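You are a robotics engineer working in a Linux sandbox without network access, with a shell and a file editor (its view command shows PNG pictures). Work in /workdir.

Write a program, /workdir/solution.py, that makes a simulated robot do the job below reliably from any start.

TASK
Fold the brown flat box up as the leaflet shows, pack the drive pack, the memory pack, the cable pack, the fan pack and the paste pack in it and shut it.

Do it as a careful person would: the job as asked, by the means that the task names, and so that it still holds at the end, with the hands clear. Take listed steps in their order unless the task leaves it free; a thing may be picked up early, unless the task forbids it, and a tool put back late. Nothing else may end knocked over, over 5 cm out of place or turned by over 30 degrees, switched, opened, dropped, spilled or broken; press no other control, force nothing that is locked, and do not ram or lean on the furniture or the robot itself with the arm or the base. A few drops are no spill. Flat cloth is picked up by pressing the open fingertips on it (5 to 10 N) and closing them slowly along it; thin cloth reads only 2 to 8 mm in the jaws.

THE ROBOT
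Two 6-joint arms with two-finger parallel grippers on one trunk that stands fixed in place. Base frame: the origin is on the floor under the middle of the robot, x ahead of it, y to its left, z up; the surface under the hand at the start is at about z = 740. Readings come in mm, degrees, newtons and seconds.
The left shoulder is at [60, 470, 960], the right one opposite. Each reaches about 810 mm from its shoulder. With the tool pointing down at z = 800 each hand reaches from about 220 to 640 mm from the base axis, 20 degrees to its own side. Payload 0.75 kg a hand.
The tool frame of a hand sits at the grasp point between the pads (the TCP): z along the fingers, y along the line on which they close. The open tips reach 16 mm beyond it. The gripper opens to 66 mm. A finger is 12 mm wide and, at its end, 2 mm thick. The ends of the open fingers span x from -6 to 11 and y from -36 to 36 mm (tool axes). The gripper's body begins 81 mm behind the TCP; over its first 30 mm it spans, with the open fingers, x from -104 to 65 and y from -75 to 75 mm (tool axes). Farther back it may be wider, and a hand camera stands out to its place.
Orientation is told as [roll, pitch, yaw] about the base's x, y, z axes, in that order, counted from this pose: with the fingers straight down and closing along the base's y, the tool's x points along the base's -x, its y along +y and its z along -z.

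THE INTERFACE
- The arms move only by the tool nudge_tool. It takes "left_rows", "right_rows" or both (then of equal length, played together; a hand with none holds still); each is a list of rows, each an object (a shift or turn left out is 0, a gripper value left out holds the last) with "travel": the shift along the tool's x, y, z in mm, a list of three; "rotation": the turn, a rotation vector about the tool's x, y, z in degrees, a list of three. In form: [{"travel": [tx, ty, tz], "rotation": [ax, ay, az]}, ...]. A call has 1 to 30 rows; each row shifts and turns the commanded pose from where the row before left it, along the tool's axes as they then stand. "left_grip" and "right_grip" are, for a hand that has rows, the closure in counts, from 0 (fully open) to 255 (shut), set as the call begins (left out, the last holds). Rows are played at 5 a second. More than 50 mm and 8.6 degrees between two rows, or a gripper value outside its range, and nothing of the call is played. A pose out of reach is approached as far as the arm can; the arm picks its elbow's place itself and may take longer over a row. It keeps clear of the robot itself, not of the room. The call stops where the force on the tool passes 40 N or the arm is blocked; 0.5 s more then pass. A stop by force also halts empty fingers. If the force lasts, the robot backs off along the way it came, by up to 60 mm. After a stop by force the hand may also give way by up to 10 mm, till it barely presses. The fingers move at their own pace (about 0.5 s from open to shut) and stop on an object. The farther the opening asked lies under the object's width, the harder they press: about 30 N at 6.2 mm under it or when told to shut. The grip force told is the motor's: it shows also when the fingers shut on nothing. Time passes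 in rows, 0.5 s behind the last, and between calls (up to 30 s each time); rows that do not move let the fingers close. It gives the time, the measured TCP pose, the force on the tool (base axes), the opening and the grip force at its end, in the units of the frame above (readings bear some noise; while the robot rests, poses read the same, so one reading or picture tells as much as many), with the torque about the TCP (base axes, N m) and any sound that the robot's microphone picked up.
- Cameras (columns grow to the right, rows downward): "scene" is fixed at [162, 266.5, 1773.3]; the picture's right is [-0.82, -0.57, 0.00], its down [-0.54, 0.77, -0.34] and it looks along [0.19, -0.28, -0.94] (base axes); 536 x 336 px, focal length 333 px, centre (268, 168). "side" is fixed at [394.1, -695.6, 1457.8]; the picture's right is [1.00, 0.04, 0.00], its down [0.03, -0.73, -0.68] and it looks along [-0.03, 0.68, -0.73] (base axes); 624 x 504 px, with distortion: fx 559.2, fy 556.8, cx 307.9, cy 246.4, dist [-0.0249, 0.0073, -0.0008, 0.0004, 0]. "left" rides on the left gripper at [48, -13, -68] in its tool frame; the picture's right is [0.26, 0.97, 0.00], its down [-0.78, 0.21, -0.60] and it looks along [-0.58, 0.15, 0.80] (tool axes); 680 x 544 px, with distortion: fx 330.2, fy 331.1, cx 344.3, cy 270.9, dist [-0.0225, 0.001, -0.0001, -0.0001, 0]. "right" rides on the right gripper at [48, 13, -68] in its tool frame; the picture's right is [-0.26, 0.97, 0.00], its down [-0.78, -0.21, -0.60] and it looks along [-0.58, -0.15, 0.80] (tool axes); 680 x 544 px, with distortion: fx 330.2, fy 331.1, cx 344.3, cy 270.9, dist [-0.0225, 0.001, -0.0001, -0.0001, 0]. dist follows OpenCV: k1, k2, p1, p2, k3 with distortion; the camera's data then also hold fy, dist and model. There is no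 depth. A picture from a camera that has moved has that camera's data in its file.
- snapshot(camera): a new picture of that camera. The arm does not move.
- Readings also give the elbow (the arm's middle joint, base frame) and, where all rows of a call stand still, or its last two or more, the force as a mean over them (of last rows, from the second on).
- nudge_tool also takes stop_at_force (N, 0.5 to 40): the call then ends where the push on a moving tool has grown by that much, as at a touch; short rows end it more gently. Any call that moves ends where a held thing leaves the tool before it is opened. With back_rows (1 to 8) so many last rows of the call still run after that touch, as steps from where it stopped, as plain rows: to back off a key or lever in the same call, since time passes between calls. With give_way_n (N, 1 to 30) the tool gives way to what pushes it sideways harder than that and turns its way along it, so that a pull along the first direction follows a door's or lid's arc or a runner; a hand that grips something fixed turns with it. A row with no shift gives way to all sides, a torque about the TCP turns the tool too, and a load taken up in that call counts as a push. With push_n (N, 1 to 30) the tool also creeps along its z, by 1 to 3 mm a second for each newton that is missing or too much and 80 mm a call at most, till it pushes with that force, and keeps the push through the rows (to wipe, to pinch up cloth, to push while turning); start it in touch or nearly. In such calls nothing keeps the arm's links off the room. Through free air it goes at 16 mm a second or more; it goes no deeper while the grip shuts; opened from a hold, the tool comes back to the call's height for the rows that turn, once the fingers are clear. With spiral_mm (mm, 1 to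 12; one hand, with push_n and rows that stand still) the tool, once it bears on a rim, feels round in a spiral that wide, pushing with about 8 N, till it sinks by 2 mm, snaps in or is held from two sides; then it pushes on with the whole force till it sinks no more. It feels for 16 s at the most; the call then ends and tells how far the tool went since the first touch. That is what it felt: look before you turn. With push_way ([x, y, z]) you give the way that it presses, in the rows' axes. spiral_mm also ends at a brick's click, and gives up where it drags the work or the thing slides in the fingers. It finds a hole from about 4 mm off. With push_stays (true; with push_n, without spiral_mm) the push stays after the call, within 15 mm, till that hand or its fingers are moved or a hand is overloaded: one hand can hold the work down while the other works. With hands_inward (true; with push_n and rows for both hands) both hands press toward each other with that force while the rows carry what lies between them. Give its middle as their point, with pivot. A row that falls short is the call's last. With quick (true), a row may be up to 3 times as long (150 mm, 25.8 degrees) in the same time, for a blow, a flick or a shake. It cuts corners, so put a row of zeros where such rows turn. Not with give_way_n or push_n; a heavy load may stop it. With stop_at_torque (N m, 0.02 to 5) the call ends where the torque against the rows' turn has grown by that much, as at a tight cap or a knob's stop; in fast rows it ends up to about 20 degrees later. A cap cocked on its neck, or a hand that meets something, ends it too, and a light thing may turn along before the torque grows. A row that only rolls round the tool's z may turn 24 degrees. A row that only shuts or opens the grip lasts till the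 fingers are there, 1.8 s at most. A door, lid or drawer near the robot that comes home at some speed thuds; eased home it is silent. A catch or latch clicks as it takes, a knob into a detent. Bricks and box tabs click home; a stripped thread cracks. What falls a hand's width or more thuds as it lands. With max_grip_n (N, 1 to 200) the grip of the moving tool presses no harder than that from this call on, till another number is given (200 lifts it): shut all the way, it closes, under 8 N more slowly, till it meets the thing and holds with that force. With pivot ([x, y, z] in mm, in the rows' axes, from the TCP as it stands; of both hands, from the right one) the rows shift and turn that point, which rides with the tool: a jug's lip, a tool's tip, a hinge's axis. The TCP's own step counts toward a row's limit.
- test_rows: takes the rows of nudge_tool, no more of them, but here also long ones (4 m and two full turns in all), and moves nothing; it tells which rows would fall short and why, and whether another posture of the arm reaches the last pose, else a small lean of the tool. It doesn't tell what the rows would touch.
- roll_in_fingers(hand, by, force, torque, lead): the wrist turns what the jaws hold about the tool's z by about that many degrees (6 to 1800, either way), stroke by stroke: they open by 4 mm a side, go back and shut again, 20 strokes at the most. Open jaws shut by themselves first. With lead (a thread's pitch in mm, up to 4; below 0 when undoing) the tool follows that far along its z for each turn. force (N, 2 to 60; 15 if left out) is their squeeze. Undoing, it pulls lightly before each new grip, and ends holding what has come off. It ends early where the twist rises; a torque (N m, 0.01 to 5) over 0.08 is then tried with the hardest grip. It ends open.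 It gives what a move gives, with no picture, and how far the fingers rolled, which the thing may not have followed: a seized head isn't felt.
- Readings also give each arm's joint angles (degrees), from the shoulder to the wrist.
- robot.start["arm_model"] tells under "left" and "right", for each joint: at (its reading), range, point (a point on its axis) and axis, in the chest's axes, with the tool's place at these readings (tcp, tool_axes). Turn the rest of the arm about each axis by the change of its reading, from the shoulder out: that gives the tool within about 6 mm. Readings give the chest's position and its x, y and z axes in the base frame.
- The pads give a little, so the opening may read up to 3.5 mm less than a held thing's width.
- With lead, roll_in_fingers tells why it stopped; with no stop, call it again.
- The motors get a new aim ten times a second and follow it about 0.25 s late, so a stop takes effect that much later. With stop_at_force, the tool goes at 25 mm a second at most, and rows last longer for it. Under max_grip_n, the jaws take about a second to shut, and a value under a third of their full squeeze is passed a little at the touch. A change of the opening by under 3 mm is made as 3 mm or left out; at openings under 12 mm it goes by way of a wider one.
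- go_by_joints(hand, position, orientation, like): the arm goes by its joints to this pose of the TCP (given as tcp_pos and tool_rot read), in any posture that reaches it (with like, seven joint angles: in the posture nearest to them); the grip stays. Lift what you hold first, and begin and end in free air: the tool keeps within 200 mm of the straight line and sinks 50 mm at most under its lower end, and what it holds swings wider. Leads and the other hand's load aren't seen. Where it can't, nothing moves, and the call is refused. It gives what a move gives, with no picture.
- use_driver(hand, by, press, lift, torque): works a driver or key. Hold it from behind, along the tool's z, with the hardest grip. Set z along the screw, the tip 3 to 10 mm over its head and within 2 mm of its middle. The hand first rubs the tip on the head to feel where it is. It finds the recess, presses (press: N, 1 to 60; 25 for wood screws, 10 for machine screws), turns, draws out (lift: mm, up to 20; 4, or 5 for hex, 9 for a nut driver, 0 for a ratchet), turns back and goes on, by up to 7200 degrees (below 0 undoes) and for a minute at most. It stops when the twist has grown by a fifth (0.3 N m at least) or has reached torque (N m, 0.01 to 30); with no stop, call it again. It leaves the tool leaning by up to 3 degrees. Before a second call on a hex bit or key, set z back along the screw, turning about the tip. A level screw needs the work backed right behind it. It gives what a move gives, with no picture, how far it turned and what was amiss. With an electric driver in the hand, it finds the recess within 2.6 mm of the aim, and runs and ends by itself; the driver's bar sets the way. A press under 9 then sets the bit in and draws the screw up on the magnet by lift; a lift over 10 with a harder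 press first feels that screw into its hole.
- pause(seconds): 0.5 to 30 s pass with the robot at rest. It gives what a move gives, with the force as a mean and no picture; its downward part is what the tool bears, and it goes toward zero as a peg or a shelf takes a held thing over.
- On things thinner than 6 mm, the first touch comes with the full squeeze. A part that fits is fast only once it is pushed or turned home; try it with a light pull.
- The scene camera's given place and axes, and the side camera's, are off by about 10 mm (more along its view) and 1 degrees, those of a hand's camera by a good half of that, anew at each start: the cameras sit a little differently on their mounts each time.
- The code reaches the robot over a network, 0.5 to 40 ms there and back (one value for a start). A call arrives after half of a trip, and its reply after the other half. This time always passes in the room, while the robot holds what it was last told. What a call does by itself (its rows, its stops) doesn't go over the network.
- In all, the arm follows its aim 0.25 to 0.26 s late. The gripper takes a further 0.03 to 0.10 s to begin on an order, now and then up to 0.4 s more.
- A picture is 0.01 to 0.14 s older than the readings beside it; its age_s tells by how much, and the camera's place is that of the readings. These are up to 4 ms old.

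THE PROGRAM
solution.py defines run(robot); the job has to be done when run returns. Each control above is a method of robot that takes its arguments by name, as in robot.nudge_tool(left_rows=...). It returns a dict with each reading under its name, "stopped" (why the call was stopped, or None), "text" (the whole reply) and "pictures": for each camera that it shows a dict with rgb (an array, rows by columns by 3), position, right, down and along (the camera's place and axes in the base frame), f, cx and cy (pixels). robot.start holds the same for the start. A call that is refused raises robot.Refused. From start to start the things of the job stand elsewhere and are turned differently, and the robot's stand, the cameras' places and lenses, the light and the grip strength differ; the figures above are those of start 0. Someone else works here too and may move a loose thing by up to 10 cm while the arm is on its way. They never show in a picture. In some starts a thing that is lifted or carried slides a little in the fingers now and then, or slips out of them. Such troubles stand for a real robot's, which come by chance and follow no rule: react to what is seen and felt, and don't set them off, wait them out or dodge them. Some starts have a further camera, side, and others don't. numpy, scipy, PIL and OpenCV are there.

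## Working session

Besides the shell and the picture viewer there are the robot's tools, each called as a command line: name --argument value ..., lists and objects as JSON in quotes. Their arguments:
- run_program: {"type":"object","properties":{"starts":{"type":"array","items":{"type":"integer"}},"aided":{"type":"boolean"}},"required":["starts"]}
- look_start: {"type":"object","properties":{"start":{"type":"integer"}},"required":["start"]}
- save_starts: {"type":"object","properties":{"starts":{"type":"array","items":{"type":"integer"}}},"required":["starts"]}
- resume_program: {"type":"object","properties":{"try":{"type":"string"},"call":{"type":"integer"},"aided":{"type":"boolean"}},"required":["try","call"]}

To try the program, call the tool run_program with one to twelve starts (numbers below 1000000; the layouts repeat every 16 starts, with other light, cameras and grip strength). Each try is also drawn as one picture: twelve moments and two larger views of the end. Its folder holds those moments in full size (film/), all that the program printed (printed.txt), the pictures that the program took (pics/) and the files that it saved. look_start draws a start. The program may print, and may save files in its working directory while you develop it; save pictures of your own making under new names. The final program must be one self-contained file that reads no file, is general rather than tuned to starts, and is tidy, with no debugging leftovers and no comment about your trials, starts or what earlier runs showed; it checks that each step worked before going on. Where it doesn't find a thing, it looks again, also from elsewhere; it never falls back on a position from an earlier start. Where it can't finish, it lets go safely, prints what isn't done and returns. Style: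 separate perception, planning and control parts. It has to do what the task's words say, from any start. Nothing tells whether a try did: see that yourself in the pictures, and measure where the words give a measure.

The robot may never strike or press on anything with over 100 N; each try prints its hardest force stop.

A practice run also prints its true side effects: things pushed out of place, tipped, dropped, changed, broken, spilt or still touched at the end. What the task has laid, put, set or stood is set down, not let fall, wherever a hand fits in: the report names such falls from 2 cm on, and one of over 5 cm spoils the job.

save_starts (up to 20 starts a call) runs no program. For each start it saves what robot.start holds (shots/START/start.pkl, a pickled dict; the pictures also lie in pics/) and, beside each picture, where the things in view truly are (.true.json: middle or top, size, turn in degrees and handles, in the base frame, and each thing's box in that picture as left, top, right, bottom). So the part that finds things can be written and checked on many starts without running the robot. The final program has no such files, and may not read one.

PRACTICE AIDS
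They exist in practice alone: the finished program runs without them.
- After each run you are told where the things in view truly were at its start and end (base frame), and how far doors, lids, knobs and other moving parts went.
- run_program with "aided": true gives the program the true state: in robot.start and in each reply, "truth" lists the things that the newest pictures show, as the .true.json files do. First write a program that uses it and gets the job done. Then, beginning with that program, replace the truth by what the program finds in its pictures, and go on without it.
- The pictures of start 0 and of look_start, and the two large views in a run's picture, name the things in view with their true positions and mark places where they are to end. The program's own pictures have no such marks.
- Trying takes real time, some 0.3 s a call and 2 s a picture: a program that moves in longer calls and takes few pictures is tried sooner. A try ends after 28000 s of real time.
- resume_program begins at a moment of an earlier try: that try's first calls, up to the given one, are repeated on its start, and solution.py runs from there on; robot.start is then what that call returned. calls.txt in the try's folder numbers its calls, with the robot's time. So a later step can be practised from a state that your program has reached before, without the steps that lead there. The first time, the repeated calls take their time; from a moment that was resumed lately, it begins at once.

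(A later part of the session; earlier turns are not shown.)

```bash
cd /workdir && cat src/c_plan.py src/c_steps.py
```

```text
# ============================================================ planning

PLATFORM_X, PLATFORM_Z = 180.0, 833.0             # the front and top of the robot's stand
STRETCHED = 28.0                                  # the elbow's angle from which on the arm presses well
PINCH = 44.0                                      # the opening with which a hand comes down over a wall
ROOMY = 20.0                                      # more room than this is of no use
# Balls (x, y, z, radius) that cover the gripper's body, and one finger of the shut hand.
BODY_BALLS = np.array([(x, y, z, 6) for x in (-30, 22) for y in (-69, 69) for z in (-86, -104)]
                      + [(52, y, -88, 16) for y in (-13, 13)] + [(-84, 0, -118, 30), (-50, 0, -125, 22)]
                      + [(-8, y, -97, 22) for y in (-40, 0, 40)] + [(0, 0, -145, 38), (0, 0, -195, 38)], float)
FINGER_BALLS = np.array([(4, 1, 11, 5), (3, 3, 0, 8), (2, 6, -16, 12), (-2, 9, -36, 16), (-8, 8, -58, 20)], float)
FINGERS = 2 * len(FINGER_BALLS)
# Corners of the two shut fingers, from their tips back.
STICK = np.array([(x, side * (2 + 0.4 * depth), 16 - depth) for depth in range(0, 60, 8) for side in (1, -1)
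                  for x in (-1 - 0.37 * depth, 9 + 0.21 * depth)])


def balls(hand, pose, joints, opening=WIDEST):
    """Rows of centre and radius for balls round the fingers, the gripper and the forearm."""
    _, _, points = forward(hand, joints)
    finger = FINGER_BALLS + [0, opening / 2, 0, 0]
    own = np.vstack([finger, finger * [1, -1, 1, 1], BODY_BALLS])
    forearm = [(*(points[3] + share * (points[2] - points[3])), 36) for share in (0.2, 0.4, 0.6, 0.8)]
    return np.vstack([np.column_stack([apply(pose, own[:, :3]), own[:, 3]]), forearm])


def gap(first, second):
    return (cdist(first[:, :3], second[:, :3]) - first[:, 3:] - second[:, 3]).min()


def other_hand(hand):
    return HANDS[hand == "left"]


def tool_pose(point, along, across, at=TIP):
    """The pose with the tool's point `at` on `point`, its fingers pointing `along` and closing `across`."""
    axes = aligned(along, np.asarray(across, float))
    return rigid(np.asarray(point, float) - axes @ at, axes)


def facing(point, along, heading):
    """The pose with the fingertips at `point` and the hand's camera looking toward a compass heading."""
    return tool_pose(point, along, (-sin(heading), cos(heading), 0))


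def moved(pose, shift):
    return rigid(shift) @ pose


def backed(pose, distance):
    """The pose drawn back along the fingers."""
    return pose @ rigid((0, 0, -distance))


def parked(hand):
    side = -MIRROR[hand]
    return facing((290, 400 * side, TABLE + 230), -Z, -50 * side)


def joint_path(hand, start, end, count):
    """Poses on the way with the joints turning evenly, lifted to be no lower than the straight line."""
    first, last = solve(hand, start), solve(hand, end)
    poses = []
    for share in np.arange(1, count) / count:
        pose = forward(hand, first + share * (last - first))[0]
        lifted = moved(pose, Z * max(0.0, start[2, 3] + share * (end[2, 3] - start[2, 3]) - pose[2, 3]))
        poses.append(pose if solve(hand, lifted) is None else lifted)
    return poses + [end]


class Plan:
    """Poses that a hand is to pass through, how much they are disliked, and the choices that led to them."""

    def __init__(self, hand, poses, penalty=0.0, opening=WIDEST, **choices):
        self.hand, self.poses, self.penalty, self.opening = hand, poses, penalty, opening
        self.room = None
        vars(self).update(choices)

    @property
    def score(self):
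        return self.room - self.penalty

    def balls(self):
        return np.vstack([balls(self.hand, pose, solve(self.hand, pose), self.opening) for pose in self.poses])


class Space:
    """Where the hands may be: within reach, and clear of the table, the stand, standing things and each other."""

    def __init__(self, scene, frame=None, angles=None, without=()):
        self.scene = scene
        self.frame = scene.frame if frame is None else frame
        self.angles = {**scene.angles, **(angles or {})}
        self.panels = fold(self.frame, self.angles)
        points = np.vstack([apply(self.panels[name], SURFACE[name]) for name in PANELS if name not in without]
                           + [scene.obstacles(without)])
        points = points[points[:, 2] > TABLE + 9]
        self.things = cKDTree(points) if len(points) else None

    def hinge(self, name):
        return hinge_frame(self.panels[PANELS[name][0]], name)

    def room(self, hand, pose, opening=WIDEST, other=None):
        """The least margin (about mm) that this pose leaves; below zero it can't be taken."""
        joints = solve(hand, pose)
        if joints is None:
            return -100.0
        readings = joints - self.scene.joint_errors(hand)
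        margin = 2 * min((readings - JOINT_RANGE[0]).min(), (JOINT_RANGE[1] - readings).min())
        margin = min(margin, 0.8 * (joints[2] - STRETCHED))
        if margin < 0:
            return margin
        own = balls(hand, pose, joints, opening)
        table = (own[FINGERS:, 2] - own[FINGERS:, 3]).min() - TABLE - 4
        stand = (np.maximum(own[:, 0] - PLATFORM_X, own[:, 2] - PLATFORM_Z) - own[:, 3]).min() - 16
        margin = min(margin, 3 * table, stand)
        if self.things is not None:
            margin = min(margin, 2 * ((self.things.query(own[:, :3])[0] - own[:, 3]).min() - 3))
        return margin if other is None else min(margin, gap(own, other) - 20)

    def fits(self, plan, other=None):
        plan.room = ROOMY
        for pose in plan.poses:
            plan.room = min(plan.room, self.room(plan.hand, pose, plan.opening, other))
            if plan.room < 0:
                return False
        wrists = np.array([solve(plan.hand, pose)[3:] for pose in plan.poses])
        return np.abs(np.diff(wrists, axis=0)).max(initial=0) < 120

    def best(self, plans, other=None):
        """The plan with the most room for its penalty, or None if none fits."""
        best = None
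        for plan in sorted(plans, key=lambda plan: plan.penalty):
            if best is not None and ROOMY - plan.penalty <= best.score:
                break
            if self.fits(plan, other) and (best is None or plan.score > best.score):
                best = plan
        return best

    def fitting(self, plans):
        return sorted(filter(self.fits, plans), key=lambda plan: -plan.score)

    def route(self, starts, ends, openings):
        """Stages {hand: pose} by which the hands get to their ends through free air."""
        def lifted(poses, height):
            raised = {hand: moved(pose, Z * max(0.0, TABLE + height - pose[2, 3])) for hand, pose in poses.items()}
            return {hand: pose if self.room(hand, pose) > 0 else poses[hand] for hand, pose in raised.items()}

        def least_room(stages):
            here, least = dict(starts), ROOMY
            for stage in stages:
                paths = {hand: joint_path(hand, here[hand], stage.get(hand, here[hand]), 8) for hand in HANDS}
                for i in range(1, 7):
                    own = {hand: balls(hand, paths[hand][i], solve(hand, paths[hand][i]), openings[hand]) for hand in HANDS}
                    least = min(least, *(self.room(hand, paths[hand][i], openings[hand], own[other_hand(hand)])
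                                         for hand in stage))
                here.update(stage)
            return least

        moving = {hand: starts[hand] for hand in ends}
        routes = [[ends]] + [[lifted(moving, height), lifted(ends, height), ends] for height in (150, 220, 300)]
        home = {hand: parked(hand) for hand in ends}
        for height in (150, 260):
            routes += [[lifted(moving, height), home, lifted(ends, height), ends]]
        rooms = []
        for stages in routes:
            rooms.append(least_room(stages))
            if rooms[-1] >= 6:
                break
        return routes[int(np.argmax(rooms))]


def paired(plans, holds, cost=lambda plan, hold: 0.0):
    """The best of these fitting plans beside which the other hand can take one of the fitting holds."""
    best, best_score = None, -np.inf
    for plan, hold in itertools.product(plans, holds):
        penalty = plan.penalty + hold.penalty + cost(plan, hold)
        if hold.hand != plan.hand and plan.room + hold.room - penalty > best_score:
            room = gap(plan.balls, hold.balls) - 20
            score = min(plan.room, room) + min(hold.room, room) - penalty
            if room > 0 and score > best_score:
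                best, best_score = (plan, hold), score
    if best is None:
        return None
    best[0].hold, best[0].worth = best[1], best_score
    return best[0]


def pressing_plans(hands, spots):
    """Ways to press the shut fingers on one of these (point, penalty), leaning back toward the shoulder."""
    plans = []
    for hand, (point, penalty), lean, swing, roll in itertools.product(
            hands, spots, (12, 25, 37, 48), (0, -25, 25, -50, 50), (0, 90, 180, 270)):
        way = rotation(Z * swing) @ unit((point - SHOULDER[hand]) * [1, 1, 0])
        axes = aligned(way * sin(lean) - Z * cos(lean), np.cross(Z, way)) @ rotation(Z * roll)
        pose = rigid(point - Z * ((STICK - TIP) @ axes[2]).min() - axes @ TIP, axes)
        plans.append(Plan(hand, [pose, moved(pose, Z * 75)], penalty + 0.15 * lean + 0.03 * abs(swing), 0.0,
                          wall=None, point=point))
    return plans


def pinching_plans(hands, space, walls):
    """Ways to take one of these walls between the fingers, if it stands."""
    plans = []
    for hand, wall, along, lean, flip in itertools.product(hands, walls, (0, -25, 25, -50, 50), range(-45, 46, 15), (1, -1)):
        if space.angles[wall] > 62 and abs(along) < HALF_WIDTH[kind(wall)]:
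            axes = aligned(rotation(Z * lean) @ -X, Z * flip)
            upright = space.hinge(wall) @ turn(Y, -87)
            pose = upright @ rigid((LENGTH[kind(wall)] - 30 + 5 * abs(sin(lean)), along, 0) - axes @ TIP, axes)
            plans.append(Plan(hand, [pose, moved(pose, Z * 70)], 0.08 * abs(lean) + 0.03 * abs(along), PINCH,
                              wall=wall, point=apply(pose, TIP)))
    return plans


def hinge_frame(parent_pose, name):
    """A frame amid a panel's crease: x leads into the flat panel, y along the crease, z off its inner face."""
    _, point, way, _ = PANELS[name]
    return parent_pose @ rigid((*point, CARD / 2), np.column_stack([(*way, 0), np.cross(Z, (*way, 0)), Z]))


def hinge_force(hinge, angle, inward=0.0, onward=0.0):
    """A force toward the crease and one that folds the panel on, in the base frame."""
    return hinge[:3, :3] @ rotation(Y * -angle) @ [-inward, 0, onward]


class Scoop:
    """One finger, the outer (1) or the inner (-1), set to work on a panel whose crease is level."""

    def __init__(self, along, lean, flip, finger=1):
        self.along, self.lean, self.flip, self.finger = along, lean, flip, finger

    def contact(self, opening=WIDEST):
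        return TIP + Y * self.flip * self.finger * opening / 2

    def at(self, hinge, radius, angle, above=0.0, tilt=6.0, opening=WIDEST):
        """The fingertip so far from the crease, where the panel lies when folded by this angle."""
        axes = rotation(Y * tilt) @ aligned(rotation(X * self.lean) @ -Z, X * self.flip)
        height = radius * sin(angle) + above + 4.5 * abs(sin(self.lean)) - CARD / 2
        return hinge @ rigid((radius * cos(angle), self.along, height) - axes @ self.contact(opening), axes)


def against_ear(space, name, angle, axes, clear=0.0):
    """The pose in which the shut fingers, coming from above, just touch an ear that is folded by this angle."""
    ear = hinge_frame(space.panels[PANELS[name][0]], name) @ turn(Y, -angle)
    up = ear[:3, 1] * np.sign(ear[2, 1])
    tip = ear[:3, 3] + 42 * ear[:3, 0]
    tip += up * (TABLE + 13 - tip[2]) / up[2]
    corners = (STICK - TIP) @ axes.T
    reach = (corners[corners[:, 2] < 44] @ ear[:3, 2]).max()
    return rigid(tip - unit(ear[:3, 2] * [1, 1, 0]) * (reach + CARD / 2 + clear) - axes @ TIP, axes)


# ---- plans for the folding steps; each takes the box where it is or where it might be

TIPPED = 50.0                     # how far the blank is tipped over a pinned panel
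# Tipping it by a finger under its edge: its angle, the hand's tilt, the finger's depth and its push.
REGRIP = [(3.5, 9, 13, 2), (4, 9, 13, 5), (13, 12, 14, 5), (24, 20, 18, 4), (36, 27, 24, 2.5), (TIPPED - 2, 30, 26, 2)]
OVERFOLD = {"side": 138.0, "wing": 146.0, "flap": 146.0}
LEANS = range(-30, 31, 10)


def offsets(name):
    return [along for along in (0, -28, 28, -55, 55) if abs(along) < HALF_WIDTH[kind(name)]]


def working_hands(plans):
    """The hands that may hold while one of these plans is worked."""
    return sorted({other_hand(plan.hand) for plan in plans})


def plan_tipping(scene, pinned, frame=None):
    """Pin one flat panel, tip the blank up over it by the edge of its twin, then pinch the twin and set it down."""
    space = Space(scene, frame, without=family(twin(pinned)))
    pivot = space.hinge(pinned) @ turn(Z, 180)
    length = LENGTH[kind(pinned)]
    span = np.linalg.norm((space.hinge(twin(pinned)) - pivot)[:3, 3])
    plans = []
    for hand, along, lean, flip in itertools.product(HANDS, offsets(pinned), range(-20, 21, 10), (1, -1)):
        scoop = Scoop(along, lean, flip)
        poses = [scoop.at(pivot, span + length + 7, 0, above) for above in (75, 0)]
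        poses += [scoop.at(pivot, span + length, angle, 0, tilt) for angle, tilt in ((TIPPED - 4, 6), (TIPPED, 30))]
        poses += [scoop.at(pivot @ rigid(X * span), length - 25, 90, above, 0, 0) for above in (0, 70)]
        stiff = abs(np.dot(unit((poses[1][:3, 3] - SHOULDER[hand]) * [1, 1, 0]), pivot[:3, 0]))
        plans.append(Plan(hand, poses, 0.5 * abs(lean) + 0.04 * abs(along) + 15 * stiff, scoop=scoop, span=span))
    plans = space.fitting(plans)
    tipped = Space(scene, pivot @ turn(Y, -TIPPED - 4) @ inverse(pivot) @ space.frame, {pinned: TIPPED + 4})
    spots = [(apply(pivot, (-22, along, CARD / 2)), 0.0) for along in offsets(pinned)]
    spots = [(point, 0.1 * abs(apply(inverse(space.frame), point)[1] - (30 if kind(pinned) == "side" else 220)))
             for point, _ in spots]
    return paired(plans, tipped.fitting(pressing_plans(working_hands(plans), spots)),
                  lambda plan, hold: 0.15 * abs(apply(inverse(pivot), hold.point)[1] - plan.scoop.along))


def plan_sweep(scene, name, frame=None):
    """Fold a side, a wing or the flap over with one finger, the other hand pressing beside it."""
    space = Space(scene, frame, without=family(name))
    hinge, length = space.hinge(name), LENGTH[kind(name)]
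    plans = []
    for hand, along, lean, flip in itertools.product(HANDS, offsets(name), LEANS, (1, -1)):
        scoop = Scoop(along, lean, flip)
        poses = [scoop.at(hinge, length + beyond, angle, above) for beyond, angle, above in
                 ((6, 0, 75), (6, 0, 0), (0, 45, 0), (-12, 90, 0), (-12, 138, 0), (-4, 50, 50))]
        plans.append(Plan(hand, poses, 0.3 * abs(lean) + 0.04 * abs(along), scoop=scoop))
    plans = space.fitting(plans)
    spots = [(apply(hinge, (-depth, along, CARD / 2)), 0.08 * depth) for depth in (65, 90, 115) for along in range(-60, 61, 30)]
    return paired(plans, Space(scene, frame).fitting(pressing_plans(working_hands(plans), spots)),
                  lambda plan, hold: 0.1 * abs(apply(inverse(hinge), hold.point)[1] - plan.scoop.along))


def plan_ear(scene, name, frame=None):
    """Sweep an ear inward with the shut fingers, the other hand holding its side."""
    side = PANELS[name][0]
    space = Space(scene, frame, without=[name, side])
    corner = np.sign(SLABS[name].mean(0) * [1, 1, 0])
    wanted = space.frame[:3, :3] @ unit(corner * [-1, 1, 0]) * 0.27
    plans = []
    for hand, (lean, way), heading in itertools.product(
            HANDS, [(0, 0)] + list(itertools.product((15, 28), range(0, 360, 30))), range(0, 360, 90)):
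        top = np.array([sin(lean) * cos(way), sin(lean) * sin(way), cos(lean)])
        if np.dot(top, wanted) >= 0:
            axes = facing(np.zeros(3), -top, heading + heading_of(space.frame) + 45)[:3, :3]
            start, end = against_ear(space, name, 0, axes, 8), against_ear(space, name, 72, axes)
            sweep = [against_ear(space, name, angle, axes) for angle in (50, 100, 142)]
            plans.append(Plan(hand, [moved(start, Z * 65), start, *sweep, moved(end, Z * 65)],
                              30 * np.linalg.norm(top[:2] - wanted[:2]), 0.0, axes=axes))
    plans, whole = space.fitting(plans), Space(scene, frame)
    return paired(plans, whole.fitting(pinching_plans(working_hands(plans), whole, [side])))


LIFT = 45.0                       # how far the box is lifted for a finger to get under it
RIDGE = rigid((-3.0, 0.0, 55.0))                  # from the front wall's crease to its top, when it stands
# The inner finger's way: radius and angle about the crease, then about the ridge with the hand's tilt and opening.
FRONT_SWEEP = [(88, 22), (88, 45), (88, 70), (90, 90)]
ROLL = [(37, 118, 40, 25), (38, 150, 40, 50), (38, 180, 32, 50), (37, 208, 15, 39), (36, 225, 2, 31)]


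def plan_front(scene, frame=None):
    """Get under the front panels while the other hand lifts the box, raise them and roll them over."""
    space = Space(scene, frame, without=family("front") + ["front ear+", "front ear-"])
    hinge = space.hinge("front")
    plans = []
    for hand, along, lean, flip in itertools.product(HANDS, (0, -25, 25), range(-20, 21, 10), (1, -1)):
        scoop = Scoop(along, lean, flip, -1)
        poses = [scoop.at(hinge, 135, 0, above, 40, 0) for above in (75, 8)] + [scoop.at(hinge, 88, 70, 0, 40, 0)]
        poses += [scoop.at(hinge @ RIDGE, radius, angle, 0, *grip) for radius, angle, *grip in ROLL[1::3]]
        poses += [scoop.at(hinge, 14, 100, above, 0, 12) for above in (0, 70)]
        plans.append(Plan(hand, poses, 0.4 * abs(lean) + 0.05 * abs(along), 20.0, scoop=scoop))
    plans, whole = space.fitting(plans), Space(scene, frame)
    return paired(plans, whole.fitting(pinching_plans(working_hands(plans), whole, ("side+", "side-"))))


def plan_flap(scene, frame=None):
    """Pinch the flap while the other hand lifts the lid by a wing, and stand it up."""
    space = Space(scene, frame, without=["flap"])
    hinge, length = space.hinge("flap"), LENGTH["flap"]
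    plans = []
    for hand, along, lean, flip in itertools.product(HANDS, offsets("flap"), LEANS, (1, -1)):
        scoop = Scoop(along, lean, flip)
        poses = [scoop.at(hinge, length + beyond, 0, above, 50, 0) for beyond, above in ((35, 90), (35, LIFT - 6), (-24, LIFT))]
        poses += [scoop.at(hinge, length - 25, 90, above, 0, 0) for above in (0, 70)]
        plans.append(Plan(hand, poses, 0.3 * abs(lean) + 0.04 * abs(along), scoop=scoop))
    plans, whole = space.fitting(plans), Space(scene, frame)
    return paired(plans, whole.fitting(pinching_plans(working_hands(plans), whole, ("wing+", "wing-"))))


def box_way(start, end):
    """The moves that take the box from one place to another, bit by bit."""
    change = np.array([end[0] - start[0], end[1] - start[1], wrap(end[2] - start[2])])
    parts = 2 + int(abs(change[2]) // 15)
    return [box_frame(*(start + change * part / parts)) @ inverse(box_frame(*start)) for part in range(parts + 1)]


def plan_carry(scene, place):
    """Take the box by a standing wall and draw it to this place."""
    space, plans = Space(scene), []
    for plan in space.fitting(pinching_plans(HANDS, space, ("side+", "side-"))):
        way = [move @ plan.poses[0] for move in box_way(scene.place, place)]
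        plans.append(Plan(plan.hand, [*way, moved(way[-1], Z * 70)], plan.penalty + ROOMY - plan.room, PINCH, hold=plan))
    return Space(scene, without=list(PANELS)).best(plans)


def plan_slide(scene, place):
    """Press on the floor and draw the box to this place. The fingers grip the card only while nearly upright."""
    space, start = Space(scene), scene.place
    change = np.array([place[0] - start[0], place[1] - start[1], wrap(place[2] - start[2])])
    frames = box_way(start, place)
    plans = []
    for hand, u, v, lean, heading in itertools.product(HANDS, (0, -35, 35), (0, -30, 30), (0, 12, 20), range(0, 360, 45)):
        point = apply(space.frame, (u, v, CARD + 4.5 * sin(lean)))
        back = rotation(Z * -change[2] / 2) @ unit((SHOULDER[hand] - point) * [1, 1, 0])
        level = np.array([cos(heading), sin(heading), 0])
        if lean == 0 or abs(np.dot(level, back)) > 0.7:
            pose = facing(point, -Z * cos(lean) - level * np.sign(np.dot(level, back)) * sin(lean), heading)
            poses = [moved(pose, Z * 75), *(frame @ pose for frame in frames), moved(frames[-1] @ pose, Z * 75)]
            plans.append(Plan(hand, poses, 0.4 * lean + 0.04 * math.hypot(u, v)))
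    fitting = [plan for plan in plans if space.fits(Plan(plan.hand, plan.poses[:2]))]
    return Space(scene, without=list(PANELS)).best(fitting)
```

```bash
cd /workdir && cat src/e_job.py src/f_fold.py dev/harness.py dev/x11.py; cat dev/go.sh dev/mk.py dev/lg.sh
```

```text
# ============================================================ the job

HOLDING = 21.0                    # N with which one hand holds the box down
DRAWING = 9.0                     # N with which it presses to draw the box along
PINNING = 18.0                    # N with which it pins a flat panel
EDGE_PUSH = 7.0                   # N on the edge of a flat panel, so that the fingertip takes it along
SETTING = 5.0                     # s for which a crease is held over, to take its set


class Job:
    def __init__(self, robot):
        self.scene = Scene(robot.start)
        self.arms = Arms(robot, self.scene)

    def calibrate(self):
        """Find the blank, and learn the arms' and cameras' errors by looking at it from several poses."""
        scene, arms = self.scene, self.arms
        for hand in HANDS:
            arms.swing(hand, parked(hand))
        overview = arms.picture("scene")
        if not scene.search_blank(overview):
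            raise Failed("the flat box was not found")
        scene.fit(overview)
        middle = apply(scene.frame, (0, 70, 0)) * [0.5, 0.5, 1] + [205, 0, 0]
        views = [((-70, -210, 190), (0.15, 0.2), 50), ((-50, -130, 120), (0.1, 0.6), -10),
                 ((40, -150, 110), (0.5, 0.5), -70), ((60, -220, 160), (0.0, 0.1), 120),
                 ((20, -140, 130), (0.3, 0.35), 175), ((0, -200, 170), (0.45, 0.1), 85)]
        pictures = {hand: [] for hand in HANDS}
        for offset, lean, heading in views:
            poses = {hand: facing(middle + np.multiply(offset, [1, sign, 1]), (lean[0], lean[1] * sign, -1), heading * sign)
                     for hand, sign in MIRROR.items()}
            poses = {hand: pose for hand, pose in poses.items() if Space(scene).room(hand, pose) > 0}
            if poses:
                arms.travel(poses)
            for hand in poses:
                pictures[hand].append(arms.picture(hand))
        for hand in HANDS:
            scene.assume(scene.CAMERA[hand], *measure_mount(hand, pictures[hand], scene.mount[hand]))
            scene.learn_tones(pictures[hand])
        for pair in itertools.zip_longest(*pictures.values()):
            for picture in filter(None, pair):
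                scene.fit(picture)
        for hand in HANDS:
            arms[hand].rest_here()

    # ---- working with one hand while the other holds the box down

    def look_at_box(self, *cameras):
        """Refresh the box's place from these cameras."""
        self.scene.expect_place()
        pictures = [self.arms.picture(camera) for camera in cameras]
        for picture in pictures:
            self.scene.fit(picture)
        return pictures

    def take_hold(self, hold, press=HOLDING):
        """From above its place, press a hand on the box, or take a wall between its fingers and press that down."""
        arms, hand = self.arms, hold.hand
        spot = self.scene.frame @ inverse(hold.frame) @ hold.poses[0]
        arms[hand].contact = TIP
        if hold.wall is None:
            arms.move({hand: moved(spot, Z * 6)}, free=True)
            arms.settle(hand, within=2.0)
            arms.move({hand: spot}, 4.0, {hand: -Z * press})
        else:
            arms.move({hand: [moved(spot, Z * 50), spot]}, 15.0, free=True)
            arms.settle(hand, within=2.0)
            arms.grip(hand, 0, rows=2)
            log('pinch', arms.opening(hand), arms.reply[hand + '_gripper_force'])  # DEV
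            if press:
                arms.move({hand: spot}, 4.0, {hand: -Z * press})

    def take_up(self, plan, press=HOLDING):
        """Bring both hands over their places, look, and take hold of the box."""
        hold = plan.hold
        log(plan.hand, 'room', plan.room, 'pen', plan.penalty, 'hold', hold.wall, hold.room, hold.penalty)  # DEV
        hold.frame = self.scene.frame
        self.arms.travel({plan.hand: plan.poses[0], hold.hand: hold.poses[1]},
                         openings={plan.hand: plan.opening, hold.hand: hold.opening})
        self.look_at_box(*HANDS)
        self.take_hold(hold, press)
        self.look_at_box(plan.hand)
        B('held'); T('held')  # DEV

    def work(self, plan, steps, step=6.0, **options):
        """Lead the working hand through these (pose, force)."""
        poses, forces = zip(*steps)
        self.arms.move({plan.hand: list(poses)}, step, {plan.hand: forces}, **options)

    def lift_off(self, hand, opening=None):
        self.arms.move({hand: moved(self.arms[hand].goal, Z * 1)}, forces={hand: NO_FORCE})
        if opening is not None:
            self.arms.grip(hand, opening)
        self.arms.move({hand: moved(self.arms[hand].goal, Z * 72)})

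    def let_go(self, plan, last):
        """Lift the working hand to this pose, and the holding hand off the box."""
        self.work(plan, [(last, NO_FORCE)], 20.0)
        self.lift_off(plan.hold.hand, plan.hold.wall and PINCH)

    def carry_box(self, place):
        """Draw the box over the table to this place, by a standing wall."""
        scene, arms = self.scene, self.arms
        plan = plan_carry(scene, place)
        hand, plan.hold.frame = plan.hand, scene.frame
        log('carry', hand, plan.hold.wall, scene.place, '->', np.array(place), plan.room, plan.penalty)  # DEV
        arms.travel({hand: plan.hold.poses[1], other_hand(hand): parked(other_hand(hand))}, openings={hand: PINCH})
        self.look_at_box(hand)
        self.take_hold(plan.hold, 0)
        start = arms[hand].goal
        way = [move @ start for move in box_way(scene.place, place)]
        arms.move({hand: [moved(pose, Z * 4) for pose in way] + way[-1:]}, 12.0, free=True)
        arms.settle(hand, within=3.0)
        frame = arms[hand].pose @ inverse(start) @ scene.frame
        self.lift_off(hand, PINCH)
        scene.expect_place((*frame[:2, 3], heading_of(frame)))
        B('felt')  # DEV
        self.look_at_box("scene", hand)
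        B('seen'); T('carried')  # DEV

    def slide_box(self, place):
        """Draw the box over the table toward this place, with the fingertips pressed on its floor."""
        scene, arms = self.scene, self.arms
        plan = plan_slide(scene, place)
        hand = plan.hand
        log('slide', hand, scene.place, '->', np.array(place), plan.room)  # DEV
        arms.travel({hand: plan.poses[0], other_hand(hand): parked(other_hand(hand))}, openings={hand: WIDEST})
        arms[hand].contact = TIP
        arms.move({hand: moved(plan.poses[1], Z * 6)}, free=True)
        arms.move({hand: plan.poses[1]}, 4.0, {hand: -Z * DRAWING})
        start = arms[hand].pose
        way = plan.poses[-2][:3, 3] - plan.poses[1][:3, 3]
        drag = 0.6 * DRAWING * way / max(np.linalg.norm(way), 25.0) - Z * DRAWING
        arms.move({hand: plan.poses[2:-1]}, 8.0, {hand: drag})
        end = arms[hand].pose
        arms[hand].goal = moved(arms[hand].goal, (end - arms[hand].goal)[:3, 3] * [1, 1, 0])
        self.lift_off(hand)
        frame = end @ inverse(start) @ scene.frame
        scene.expect_place((*frame[:2, 3], heading_of(frame)))
        B('felt')  # DEV
        scene.expect_place(None, 15.0, 6.0)
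        for camera in ("scene", hand):
            scene.fit(arms.picture(camera))
        B('seen'); T('slid')  # DEV

    # ---- folding

    def tip(self, plan, pinned):
        """Give a pair of flat panels their first bend."""
        scene, arms = self.scene, self.arms
        self.take_up(plan, PINNING)
        hand, scoop, length = plan.hand, plan.scoop, LENGTH[kind(pinned)]
        pivot, reach = Space(scene).hinge(pinned) @ turn(Z, 180), plan.span + length
        arms[hand].contact = scoop.contact()
        arms.move({hand: scoop.at(pivot, reach + 8, 0, 8)}, free=True)
        arms.settle(hand, within=1.5)
        self.work(plan, [(scoop.at(pivot, reach + 7, 0), -Z * 4)], 4.0)
        self.work(plan, [(scoop.at(pivot, reach - 1, 0), hinge_force(pivot, 0, push) - Z * 4) for push in (2, EDGE_PUSH)], 2.0)
        N('pushed', plan, pivot)  # DEV
        for angles in ((8, 16, 24, 32, 39, 46), (39, 32, 24, 16)):
            self.work(plan, [(scoop.at(pivot, reach - 1, angle), hinge_force(pivot, angle, EDGE_PUSH, 1.5))
                             for angle in angles], 12.0)
            N('tipped', plan, pivot)  # DEV
        self.work(plan, [(scoop.at(pivot, reach + beyond, angle, above, 9), NO_FORCE)
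                         for beyond, angle, above in ((-1, 15, 0), (14, 12, 0), (12, 0, 2))], 12.0)
        N('out', plan, pivot)  # DEV
        self.work(plan, [(scoop.at(pivot, reach, angle, 0, tilt) @ rigid(Z * depth), hinge_force(pivot, -tilt, push))
                         for angle, tilt, depth, push in REGRIP], 10.0)
        arms.wait(2.0)
        N('again', plan, pivot)  # DEV
        self.pinch_fold(plan, scoop.at(pivot, reach - 25, TIPPED - 4, 0, 30, 0), pivot @ rigid(X * plan.span), length)
        scene.expect_angle(pinned, 23, 8)
        scene.expect_angle(twin(pinned), 48, 8)

    def pinch_fold(self, plan, pinch, hinge, length):
        """Shut the fingers on a raised panel, take the other hand away, and stand the panel upright on its crease."""
        arms, hand = self.arms, plan.hand
        arms[hand].contact = TIP
        self.work(plan, [(pinch, NO_FORCE)], 9.0, openings={hand: 0})
        arms.grip(hand, 0)
        N('pinched', plan, hinge)  # DEV
        self.lift_off(plan.hold.hand, plan.hold.wall and PINCH)
        self.work(plan, [(plan.scoop.at(hinge, length - 25, 90, above, tilt, 0), -Z * press)
                         for above, tilt, press in ((14, 12, 0), (0, 0, 5))], 10.0)
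        arms.wait(1.5)
        N('down', plan, hinge)  # DEV
        self.work(plan, [(plan.scoop.at(hinge, length - 22, 72, 0, 12, 0), NO_FORCE)], 8.0)
        arms.grip(hand, PINCH)
        arms.move({hand: moved(backed(arms[hand].goal, 35), Z * 40)})

    def raise_flap(self, plan):
        """Lift the lid by a wing, so that the other hand can pinch the flap."""
        arms, hand, holder, scoop, length = self.arms, plan.hand, plan.hold.hand, plan.scoop, LENGTH["flap"]
        self.take_up(plan, 0)
        hinge = Space(self.scene).hinge("flap")
        arms[hand].contact = TIP
        arms.move({holder: moved(arms[holder].goal, Z * LIFT), hand: scoop.at(hinge, length + 35, 0, LIFT - 6, 50, 0)}, 15.0)
        N('lifted', plan, hinge); arms.picture(hand)  # DEV
        arms.move({hand: scoop.at(hinge, length - 16, 0, LIFT - 6, 50, 0)}, 12.0)
        self.pinch_fold(plan, scoop.at(hinge, length - 24, 0, LIFT, 50, 0), hinge, length)
        self.scene.expect_angle("flap", 48, 8)

    def sweep(self, plan, name):
        """Fold a panel over whose edge is off the table."""
        scene, arms = self.scene, self.arms
        self.take_up(plan)
        hinge, length = Space(scene).hinge(name), LENGTH[kind(name)]
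        scoop, end = plan.scoop, OVERFOLD[kind(name)]
        arms[plan.hand].contact = scoop.contact()
        start = max(scene.angles[name] - 25, 0)
        arms.move({plan.hand: [scoop.at(hinge, length + 10, start, 40), scoop.at(hinge, length + 10, start, 4)]}, free=True)
        self.work(plan, [(scoop.at(hinge, length + 2, start), -Z * 2)]
                  + [(scoop.at(hinge, length - inset, angle), hinge_force(hinge, angle, push, 2 + angle / 32))
                     for inset, angle, push in ((6, 25, 3), (12, 55, 0), (12, 85, 0), (12, 112, 0), (12, end, 0))
                     if angle > start])
        arms.wait(SETTING)
        N('over', plan, hinge)  # DEV
        self.work(plan, [(scoop.at(hinge, length + beyond, angle), NO_FORCE) for beyond, angle in ((-12, 100), (-4, 50))], 10.0)
        self.let_go(plan, scoop.at(hinge, length - 4, 50, 50))
        scene.expect_angle(name, 82, 6)

    def fold_ear(self, plan, name):
        scene = self.scene
        self.take_up(plan, 8.0)
        space = Space(scene, angles={plan.hold.wall: 87})
        hinge = hinge_frame(space.panels[PANELS[name][0]], name)
        self.arms[plan.hand].contact = TIP
        start = against_ear(space, name, 0, plan.axes, 8)
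        self.arms.move({plan.hand: [moved(start, Z * 65), start]}, free=True)
        self.work(plan, [(against_ear(space, name, angle, plan.axes), hinge_force(hinge, angle, 0, angle / 90))
                         for angle in (0, 25, 50, 75, 100, 120, 138)], 8.0)
        self.arms.wait(SETTING)
        N('ear', plan, hinge)  # DEV
        self.work(plan, [(against_ear(space, name, angle, plan.axes), NO_FORCE) for angle in (110, 72)], 12.0)
        self.let_go(plan, moved(against_ear(space, name, 72, plan.axes), Z * 65))
        scene.expect_angle(name, 80, 6)

    def fold_front(self, plan):
        scene, arms = self.scene, self.arms
        self.take_up(plan, 0)
        hand, holder, scoop = plan.hand, plan.hold.hand, plan.scoop
        hinge, down = hinge_frame(scene.frame, "front"), arms[holder].goal
        arms[hand].contact = scoop.contact(0)
        arms.move({holder: moved(down, Z * LIFT), hand: scoop.at(hinge, 135, 0, 8, 40, 0)}, 15.0, openings={hand: 0})
        N('lifted', plan, hinge); arms.picture(hand)  # DEV
        arms.move({hand: scoop.at(hinge, 94, 0, 8, 40, 0)}, 10.0)
        N('under', plan, hinge)  # DEV
        arms.move({holder: down, hand: scoop.at(hinge, *FRONT_SWEEP[0], 0, 40, 0)}, 5.0,
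                  {hand: hinge_force(hinge, 60, 0, 3)})
        arms.move({holder: down}, forces={holder: -Z * 15})
        N('down', plan, hinge)  # DEV
        for radius, angle in FRONT_SWEEP[1:]:
            self.work(plan, [(scoop.at(hinge, radius, angle, 0, 40, 0), hinge_force(hinge, angle, 0, 3))], 8.0)
            N('up', plan, hinge)  # DEV
        for radius, angle, tilt, opening in ROLL:
            arms[hand].contact = scoop.contact(opening)
            self.work(plan, [(scoop.at(hinge @ RIDGE, radius, angle, 0, tilt, opening),
                              hinge_force(hinge, min(angle, 180), 0, 6))], 5.0, openings={hand: opening})
            N('roll', plan, hinge @ RIDGE)  # DEV
        arms[hand].contact = TIP
        CK('astride')  # DEV
        self.lock_front(plan, hinge)

    def lock_front(self, plan, hinge):
        scene, arms, hand, scoop = self.scene, self.arms, plan.hand, plan.scoop

        def astride(inward, height):
            return scoop.at(hinge @ rigid(X * -inward), height, 90, 0, 0, 0)

        self.work(plan, [(astride(10, 13), -Z * 6)], 4.0, openings={hand: 29})
        N('low', plan, hinge)  # DEV
        self.work(plan, [(astride(3, 16), NO_FORCE)], 4.0, openings={hand: 0})
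        arms.grip(hand, 0, rows=2)
        N('shut', plan, hinge)  # DEV
        for _ in range(3):
            arms.grip(hand, 0, squeeze=9, rows=2)
            self.work(plan, [(astride(3, 3), -Z * 16)], 2.0)
            N('dragged', plan, hinge)  # DEV
            arms.grip(hand, 19)
            self.work(plan, [(astride(3, 20), NO_FORCE)], 10.0)
            N('open', plan, hinge)  # DEV
        arms.grip(hand, 30)
        self.let_go(plan, moved(arms[hand].goal, Z * 75))
        for name in family("front") + ["side+", "side-", "front ear+", "front ear-"]:
            scene.expect_angle(name, 90, 1.5)

import pickle,base64,builtins,copy,traceback
np.set_printoptions(precision=1,suppress=True,linewidth=200)
_LOG=open('log.txt','w')
def log(*a): builtins.print(*[round(float(x),1) if isinstance(x,(float,np.floating)) else x for x in a],file=_LOG,flush=True)
_SH={'brown flat box ':'','left ':'-','right ':'+','front ':'f','back ':'b','lid wing':'wing','lid flap':'flap',' ':''}
def _short(n):
    for a,c in _SH.items(): n=n.replace(a,c)
    return n
class Spy:
    def __init__(s,r,n=0): s.r=r; s.start=r.start; s.Refused=r.Refused; s.n=n; s.truth=r.start.get('truth'); s.clock=0; s.pics=0
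    def __getattr__(s,k):
        def f(**kw):
            o=getattr(s.r,k)(**kw); s.n+=1; s.truth=o.get('truth',s.truth); s.clock=o.get('clock',s.clock)
            if k!='snapshot':
                ex=[l[:230] for l in o['text'].split('\n') if not l.startswith(('clock','left_','right_','chest','left joints','right joints','stops so far'))]
                if ex: log('  !!',s.n,ex)
            else: s.pics+=1
            return o
        return f
SPY=None;JOB=None
def T(tag='',only=None):
    if not SPY.truth: log(f'[{SPY.n}]',tag); return {}
    D={t['name']:t for t in SPY.truth}; x=D.get('brown flat box')
    log(f'[{SPY.n}]',tag,(*map(round,x['centre']),round(x['yaw']),x['tilt']) if x else None,' '.join(f"{_short(n)}={t['now']:.0f}" for n,t in sorted(D.items()) if 'now' in t and abs(t['now'])>.5))
    return D
def S(h,at=TIP):
    a=JOB.arms[h]; F=JOB.scene.frame; r=JOB.arms.reply
    log('     ',h[0],'tip',apply(inverse(F)@a.pose,at),'err',F[:3,:3].T@(apply(a.pose,at)-apply(a.goal,at)),'rot',F[:3,:3].T@rotation_vector(a.pose[:3,:3]@a.goal[:3,:3].T),'F',np.round(F[:3,:3].T@r[h+'_force']).astype(int),'w',r[h+'_grip_width'],r[h+'_gripper_force'])
def TF():
    x={t['name']:t for t in SPY.truth or []}.get('brown flat box'); return JOB.scene.frame if x is None else box_frame(*x['centre'][:2],x['yaw'])
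def N(tag,plan,hinge):
    h=plan.hand; A=JOB.arms; H=TF()@inverse(JOB.scene.frame)@hinge; t=apply(inverse(H)@A[h].pose,A[h].contact); f=H[:3,:3].T@A.reply[h+'_force']
    T('%s tip(r%.0f,%.0f° y%.0f) F%.0f,%.0f w%.0f/%.0f |'%(tag,np.hypot(t[0],t[2]),math.degrees(math.atan2(t[2],t[0])),t[1],f[0],f[2],A.opening(h),A.reply[h+'_gripper_force']))
def B(tag=''):
    s=JOB.scene; log('      est',tag,s.place,' '.join(f'{n}={a:.0f}' for n,a in s.angles.items() if abs(a)>1))
def CK(name):
    JOB.arms.robot=None; pickle.dump((SPY.n,_state(JOB)),open(f'ck_{name}.pkl','wb')); JOB.arms.robot=SPY; log('CK',name,SPY.n,'t',SPY.clock,'pics',SPY.pics)
def _state(j):
    return dict(job={k:v for k,v in vars(j).items() if k not in('scene','arms')},scene=vars(j.scene),arms={k:v for k,v in vars(j.arms).items() if k not in('scene','robot','arm')},arm={h:{k:v for k,v in vars(j.arms[h]).items() if k!='scene'} for h in HANDS})
def begin(robot):
    global SPY,JOB
    if RESUME is None:
        SPY=Spy(robot); JOB=Job(SPY); return JOB
    n,st=pickle.loads(base64.b64decode(RESUME)); SPY=Spy(robot,n); j=JOB=Job.__new__(Job); vars(j).update(st['job'])
    j.scene=Scene.__new__(Scene); vars(j.scene).update(st['scene']); j.arms=Arms.__new__(Arms); vars(j.arms).update(st['arms'],scene=j.scene,robot=SPY,arm={})
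    for h in HANDS: a=j.arms.arm[h]=Arm(h,j.scene); vars(a).update(st['arm'][h])
    return j
def run(robot):
    j=begin(robot)
    try: main(j)
    except Exception: log(traceback.format_exc()[-900:])
def verbose(j):
    mv=j.arms.move
    def m(paths,*a,**k):
        r=mv(paths,*a,**k); A=j.arms; F=TF(); R=F[:3,:3].T; o=[]
        if k.get('free'): return r
        for h in paths:
            a=A[h]; p=apply(a.pose,a.contact)
            o.append('%s tip%s err%s want%s F%s'%(h[0],*[str(np.round(x).astype(int).tolist()).replace(' ','') for x in(apply(inverse(F),p),R@(p-apply(a.goal,a.contact)),R@a.force,-R@A.reply[h+'_force'])]))
        T(' '.join(o)); return r
    j.arms.move=m
_TN={'left side':'side-','right side':'side+','left front ear':'front ear-','right front ear':'front ear+','left back ear':'back ear-','right back ear':'back ear+','front wall':'front','wall top':'ridge','inner wall':'inner','back wall':'back','lid':'lid','lid flap':'flap','left lid wing':'wing-','right lid wing':'wing+'}
def true_angles():
    return {_TN[t['name'][15:]]:t['now'] for t in SPY.truth or [] if 'now' in t and t['name'][15:] in _TN}
def sync():
    for n,a in true_angles().items(): JOB.scene.expect_angle(n,a,2)
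def todo(j,planner,do,*a):
    p=planner(j.scene,*a)
    if p is None: log('noplan',planner.__name__,a); return
    log('>>',planner.__name__,*a); do(p,*a); j.look_at_box(p.hand,'scene'); B('after'); T('done'); sync()
def main(j):
    todo(j,plan_front,j.fold_front); CK('rolled')
#!/bin/bash
# go.sh start xN.py [run ck]: build, dry-run; a failed dry run leaves a solution.py that stops at once
cd /workdir/dev; s=$1; shift; python3 mk.py "$@" || { echo "(" > ../solution.py; exit; }
o=$(python3 dry.py $((s%16)) 2>&1); if echo "$o" | grep -q -E 'Error|Traceback|File "'; then echo "$o" | tail -12 | cut -c1-200; echo "(" > ../solution.py; else echo "$o" | grep -E 'DRY|noplan|FAIL' | sort | uniq -c | head -5; echo built; fi
import sys,glob,base64,pickle
src=''.join(open(f).read() for f in sorted(glob.glob('/workdir/src/[a-y]_*.py')))
R=None
if len(sys.argv)>2:
    d=glob.glob(f'/workdir/runs/{sys.argv[2]}*/')[0]; raw=open(d+f'ck_{sys.argv[3]}.pkl','rb').read(); R=base64.b64encode(raw); print('resume',d,pickle.loads(raw)[0])
out=src+open('/workdir/dev/harness.py').read()+f'\nRESUME={R!r}\n'+open('/workdir/dev/'+sys.argv[1]).read()
compile(out,'solution.py','exec'); open('/workdir/solution.py','w').write(out)
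#!/bin/bash
# print the log of the newest n runs
for d in $(ls -dt /workdir/runs/*/ | head -${1:-1} | sort); do echo "== $d"; cat $d/log.txt; done
```

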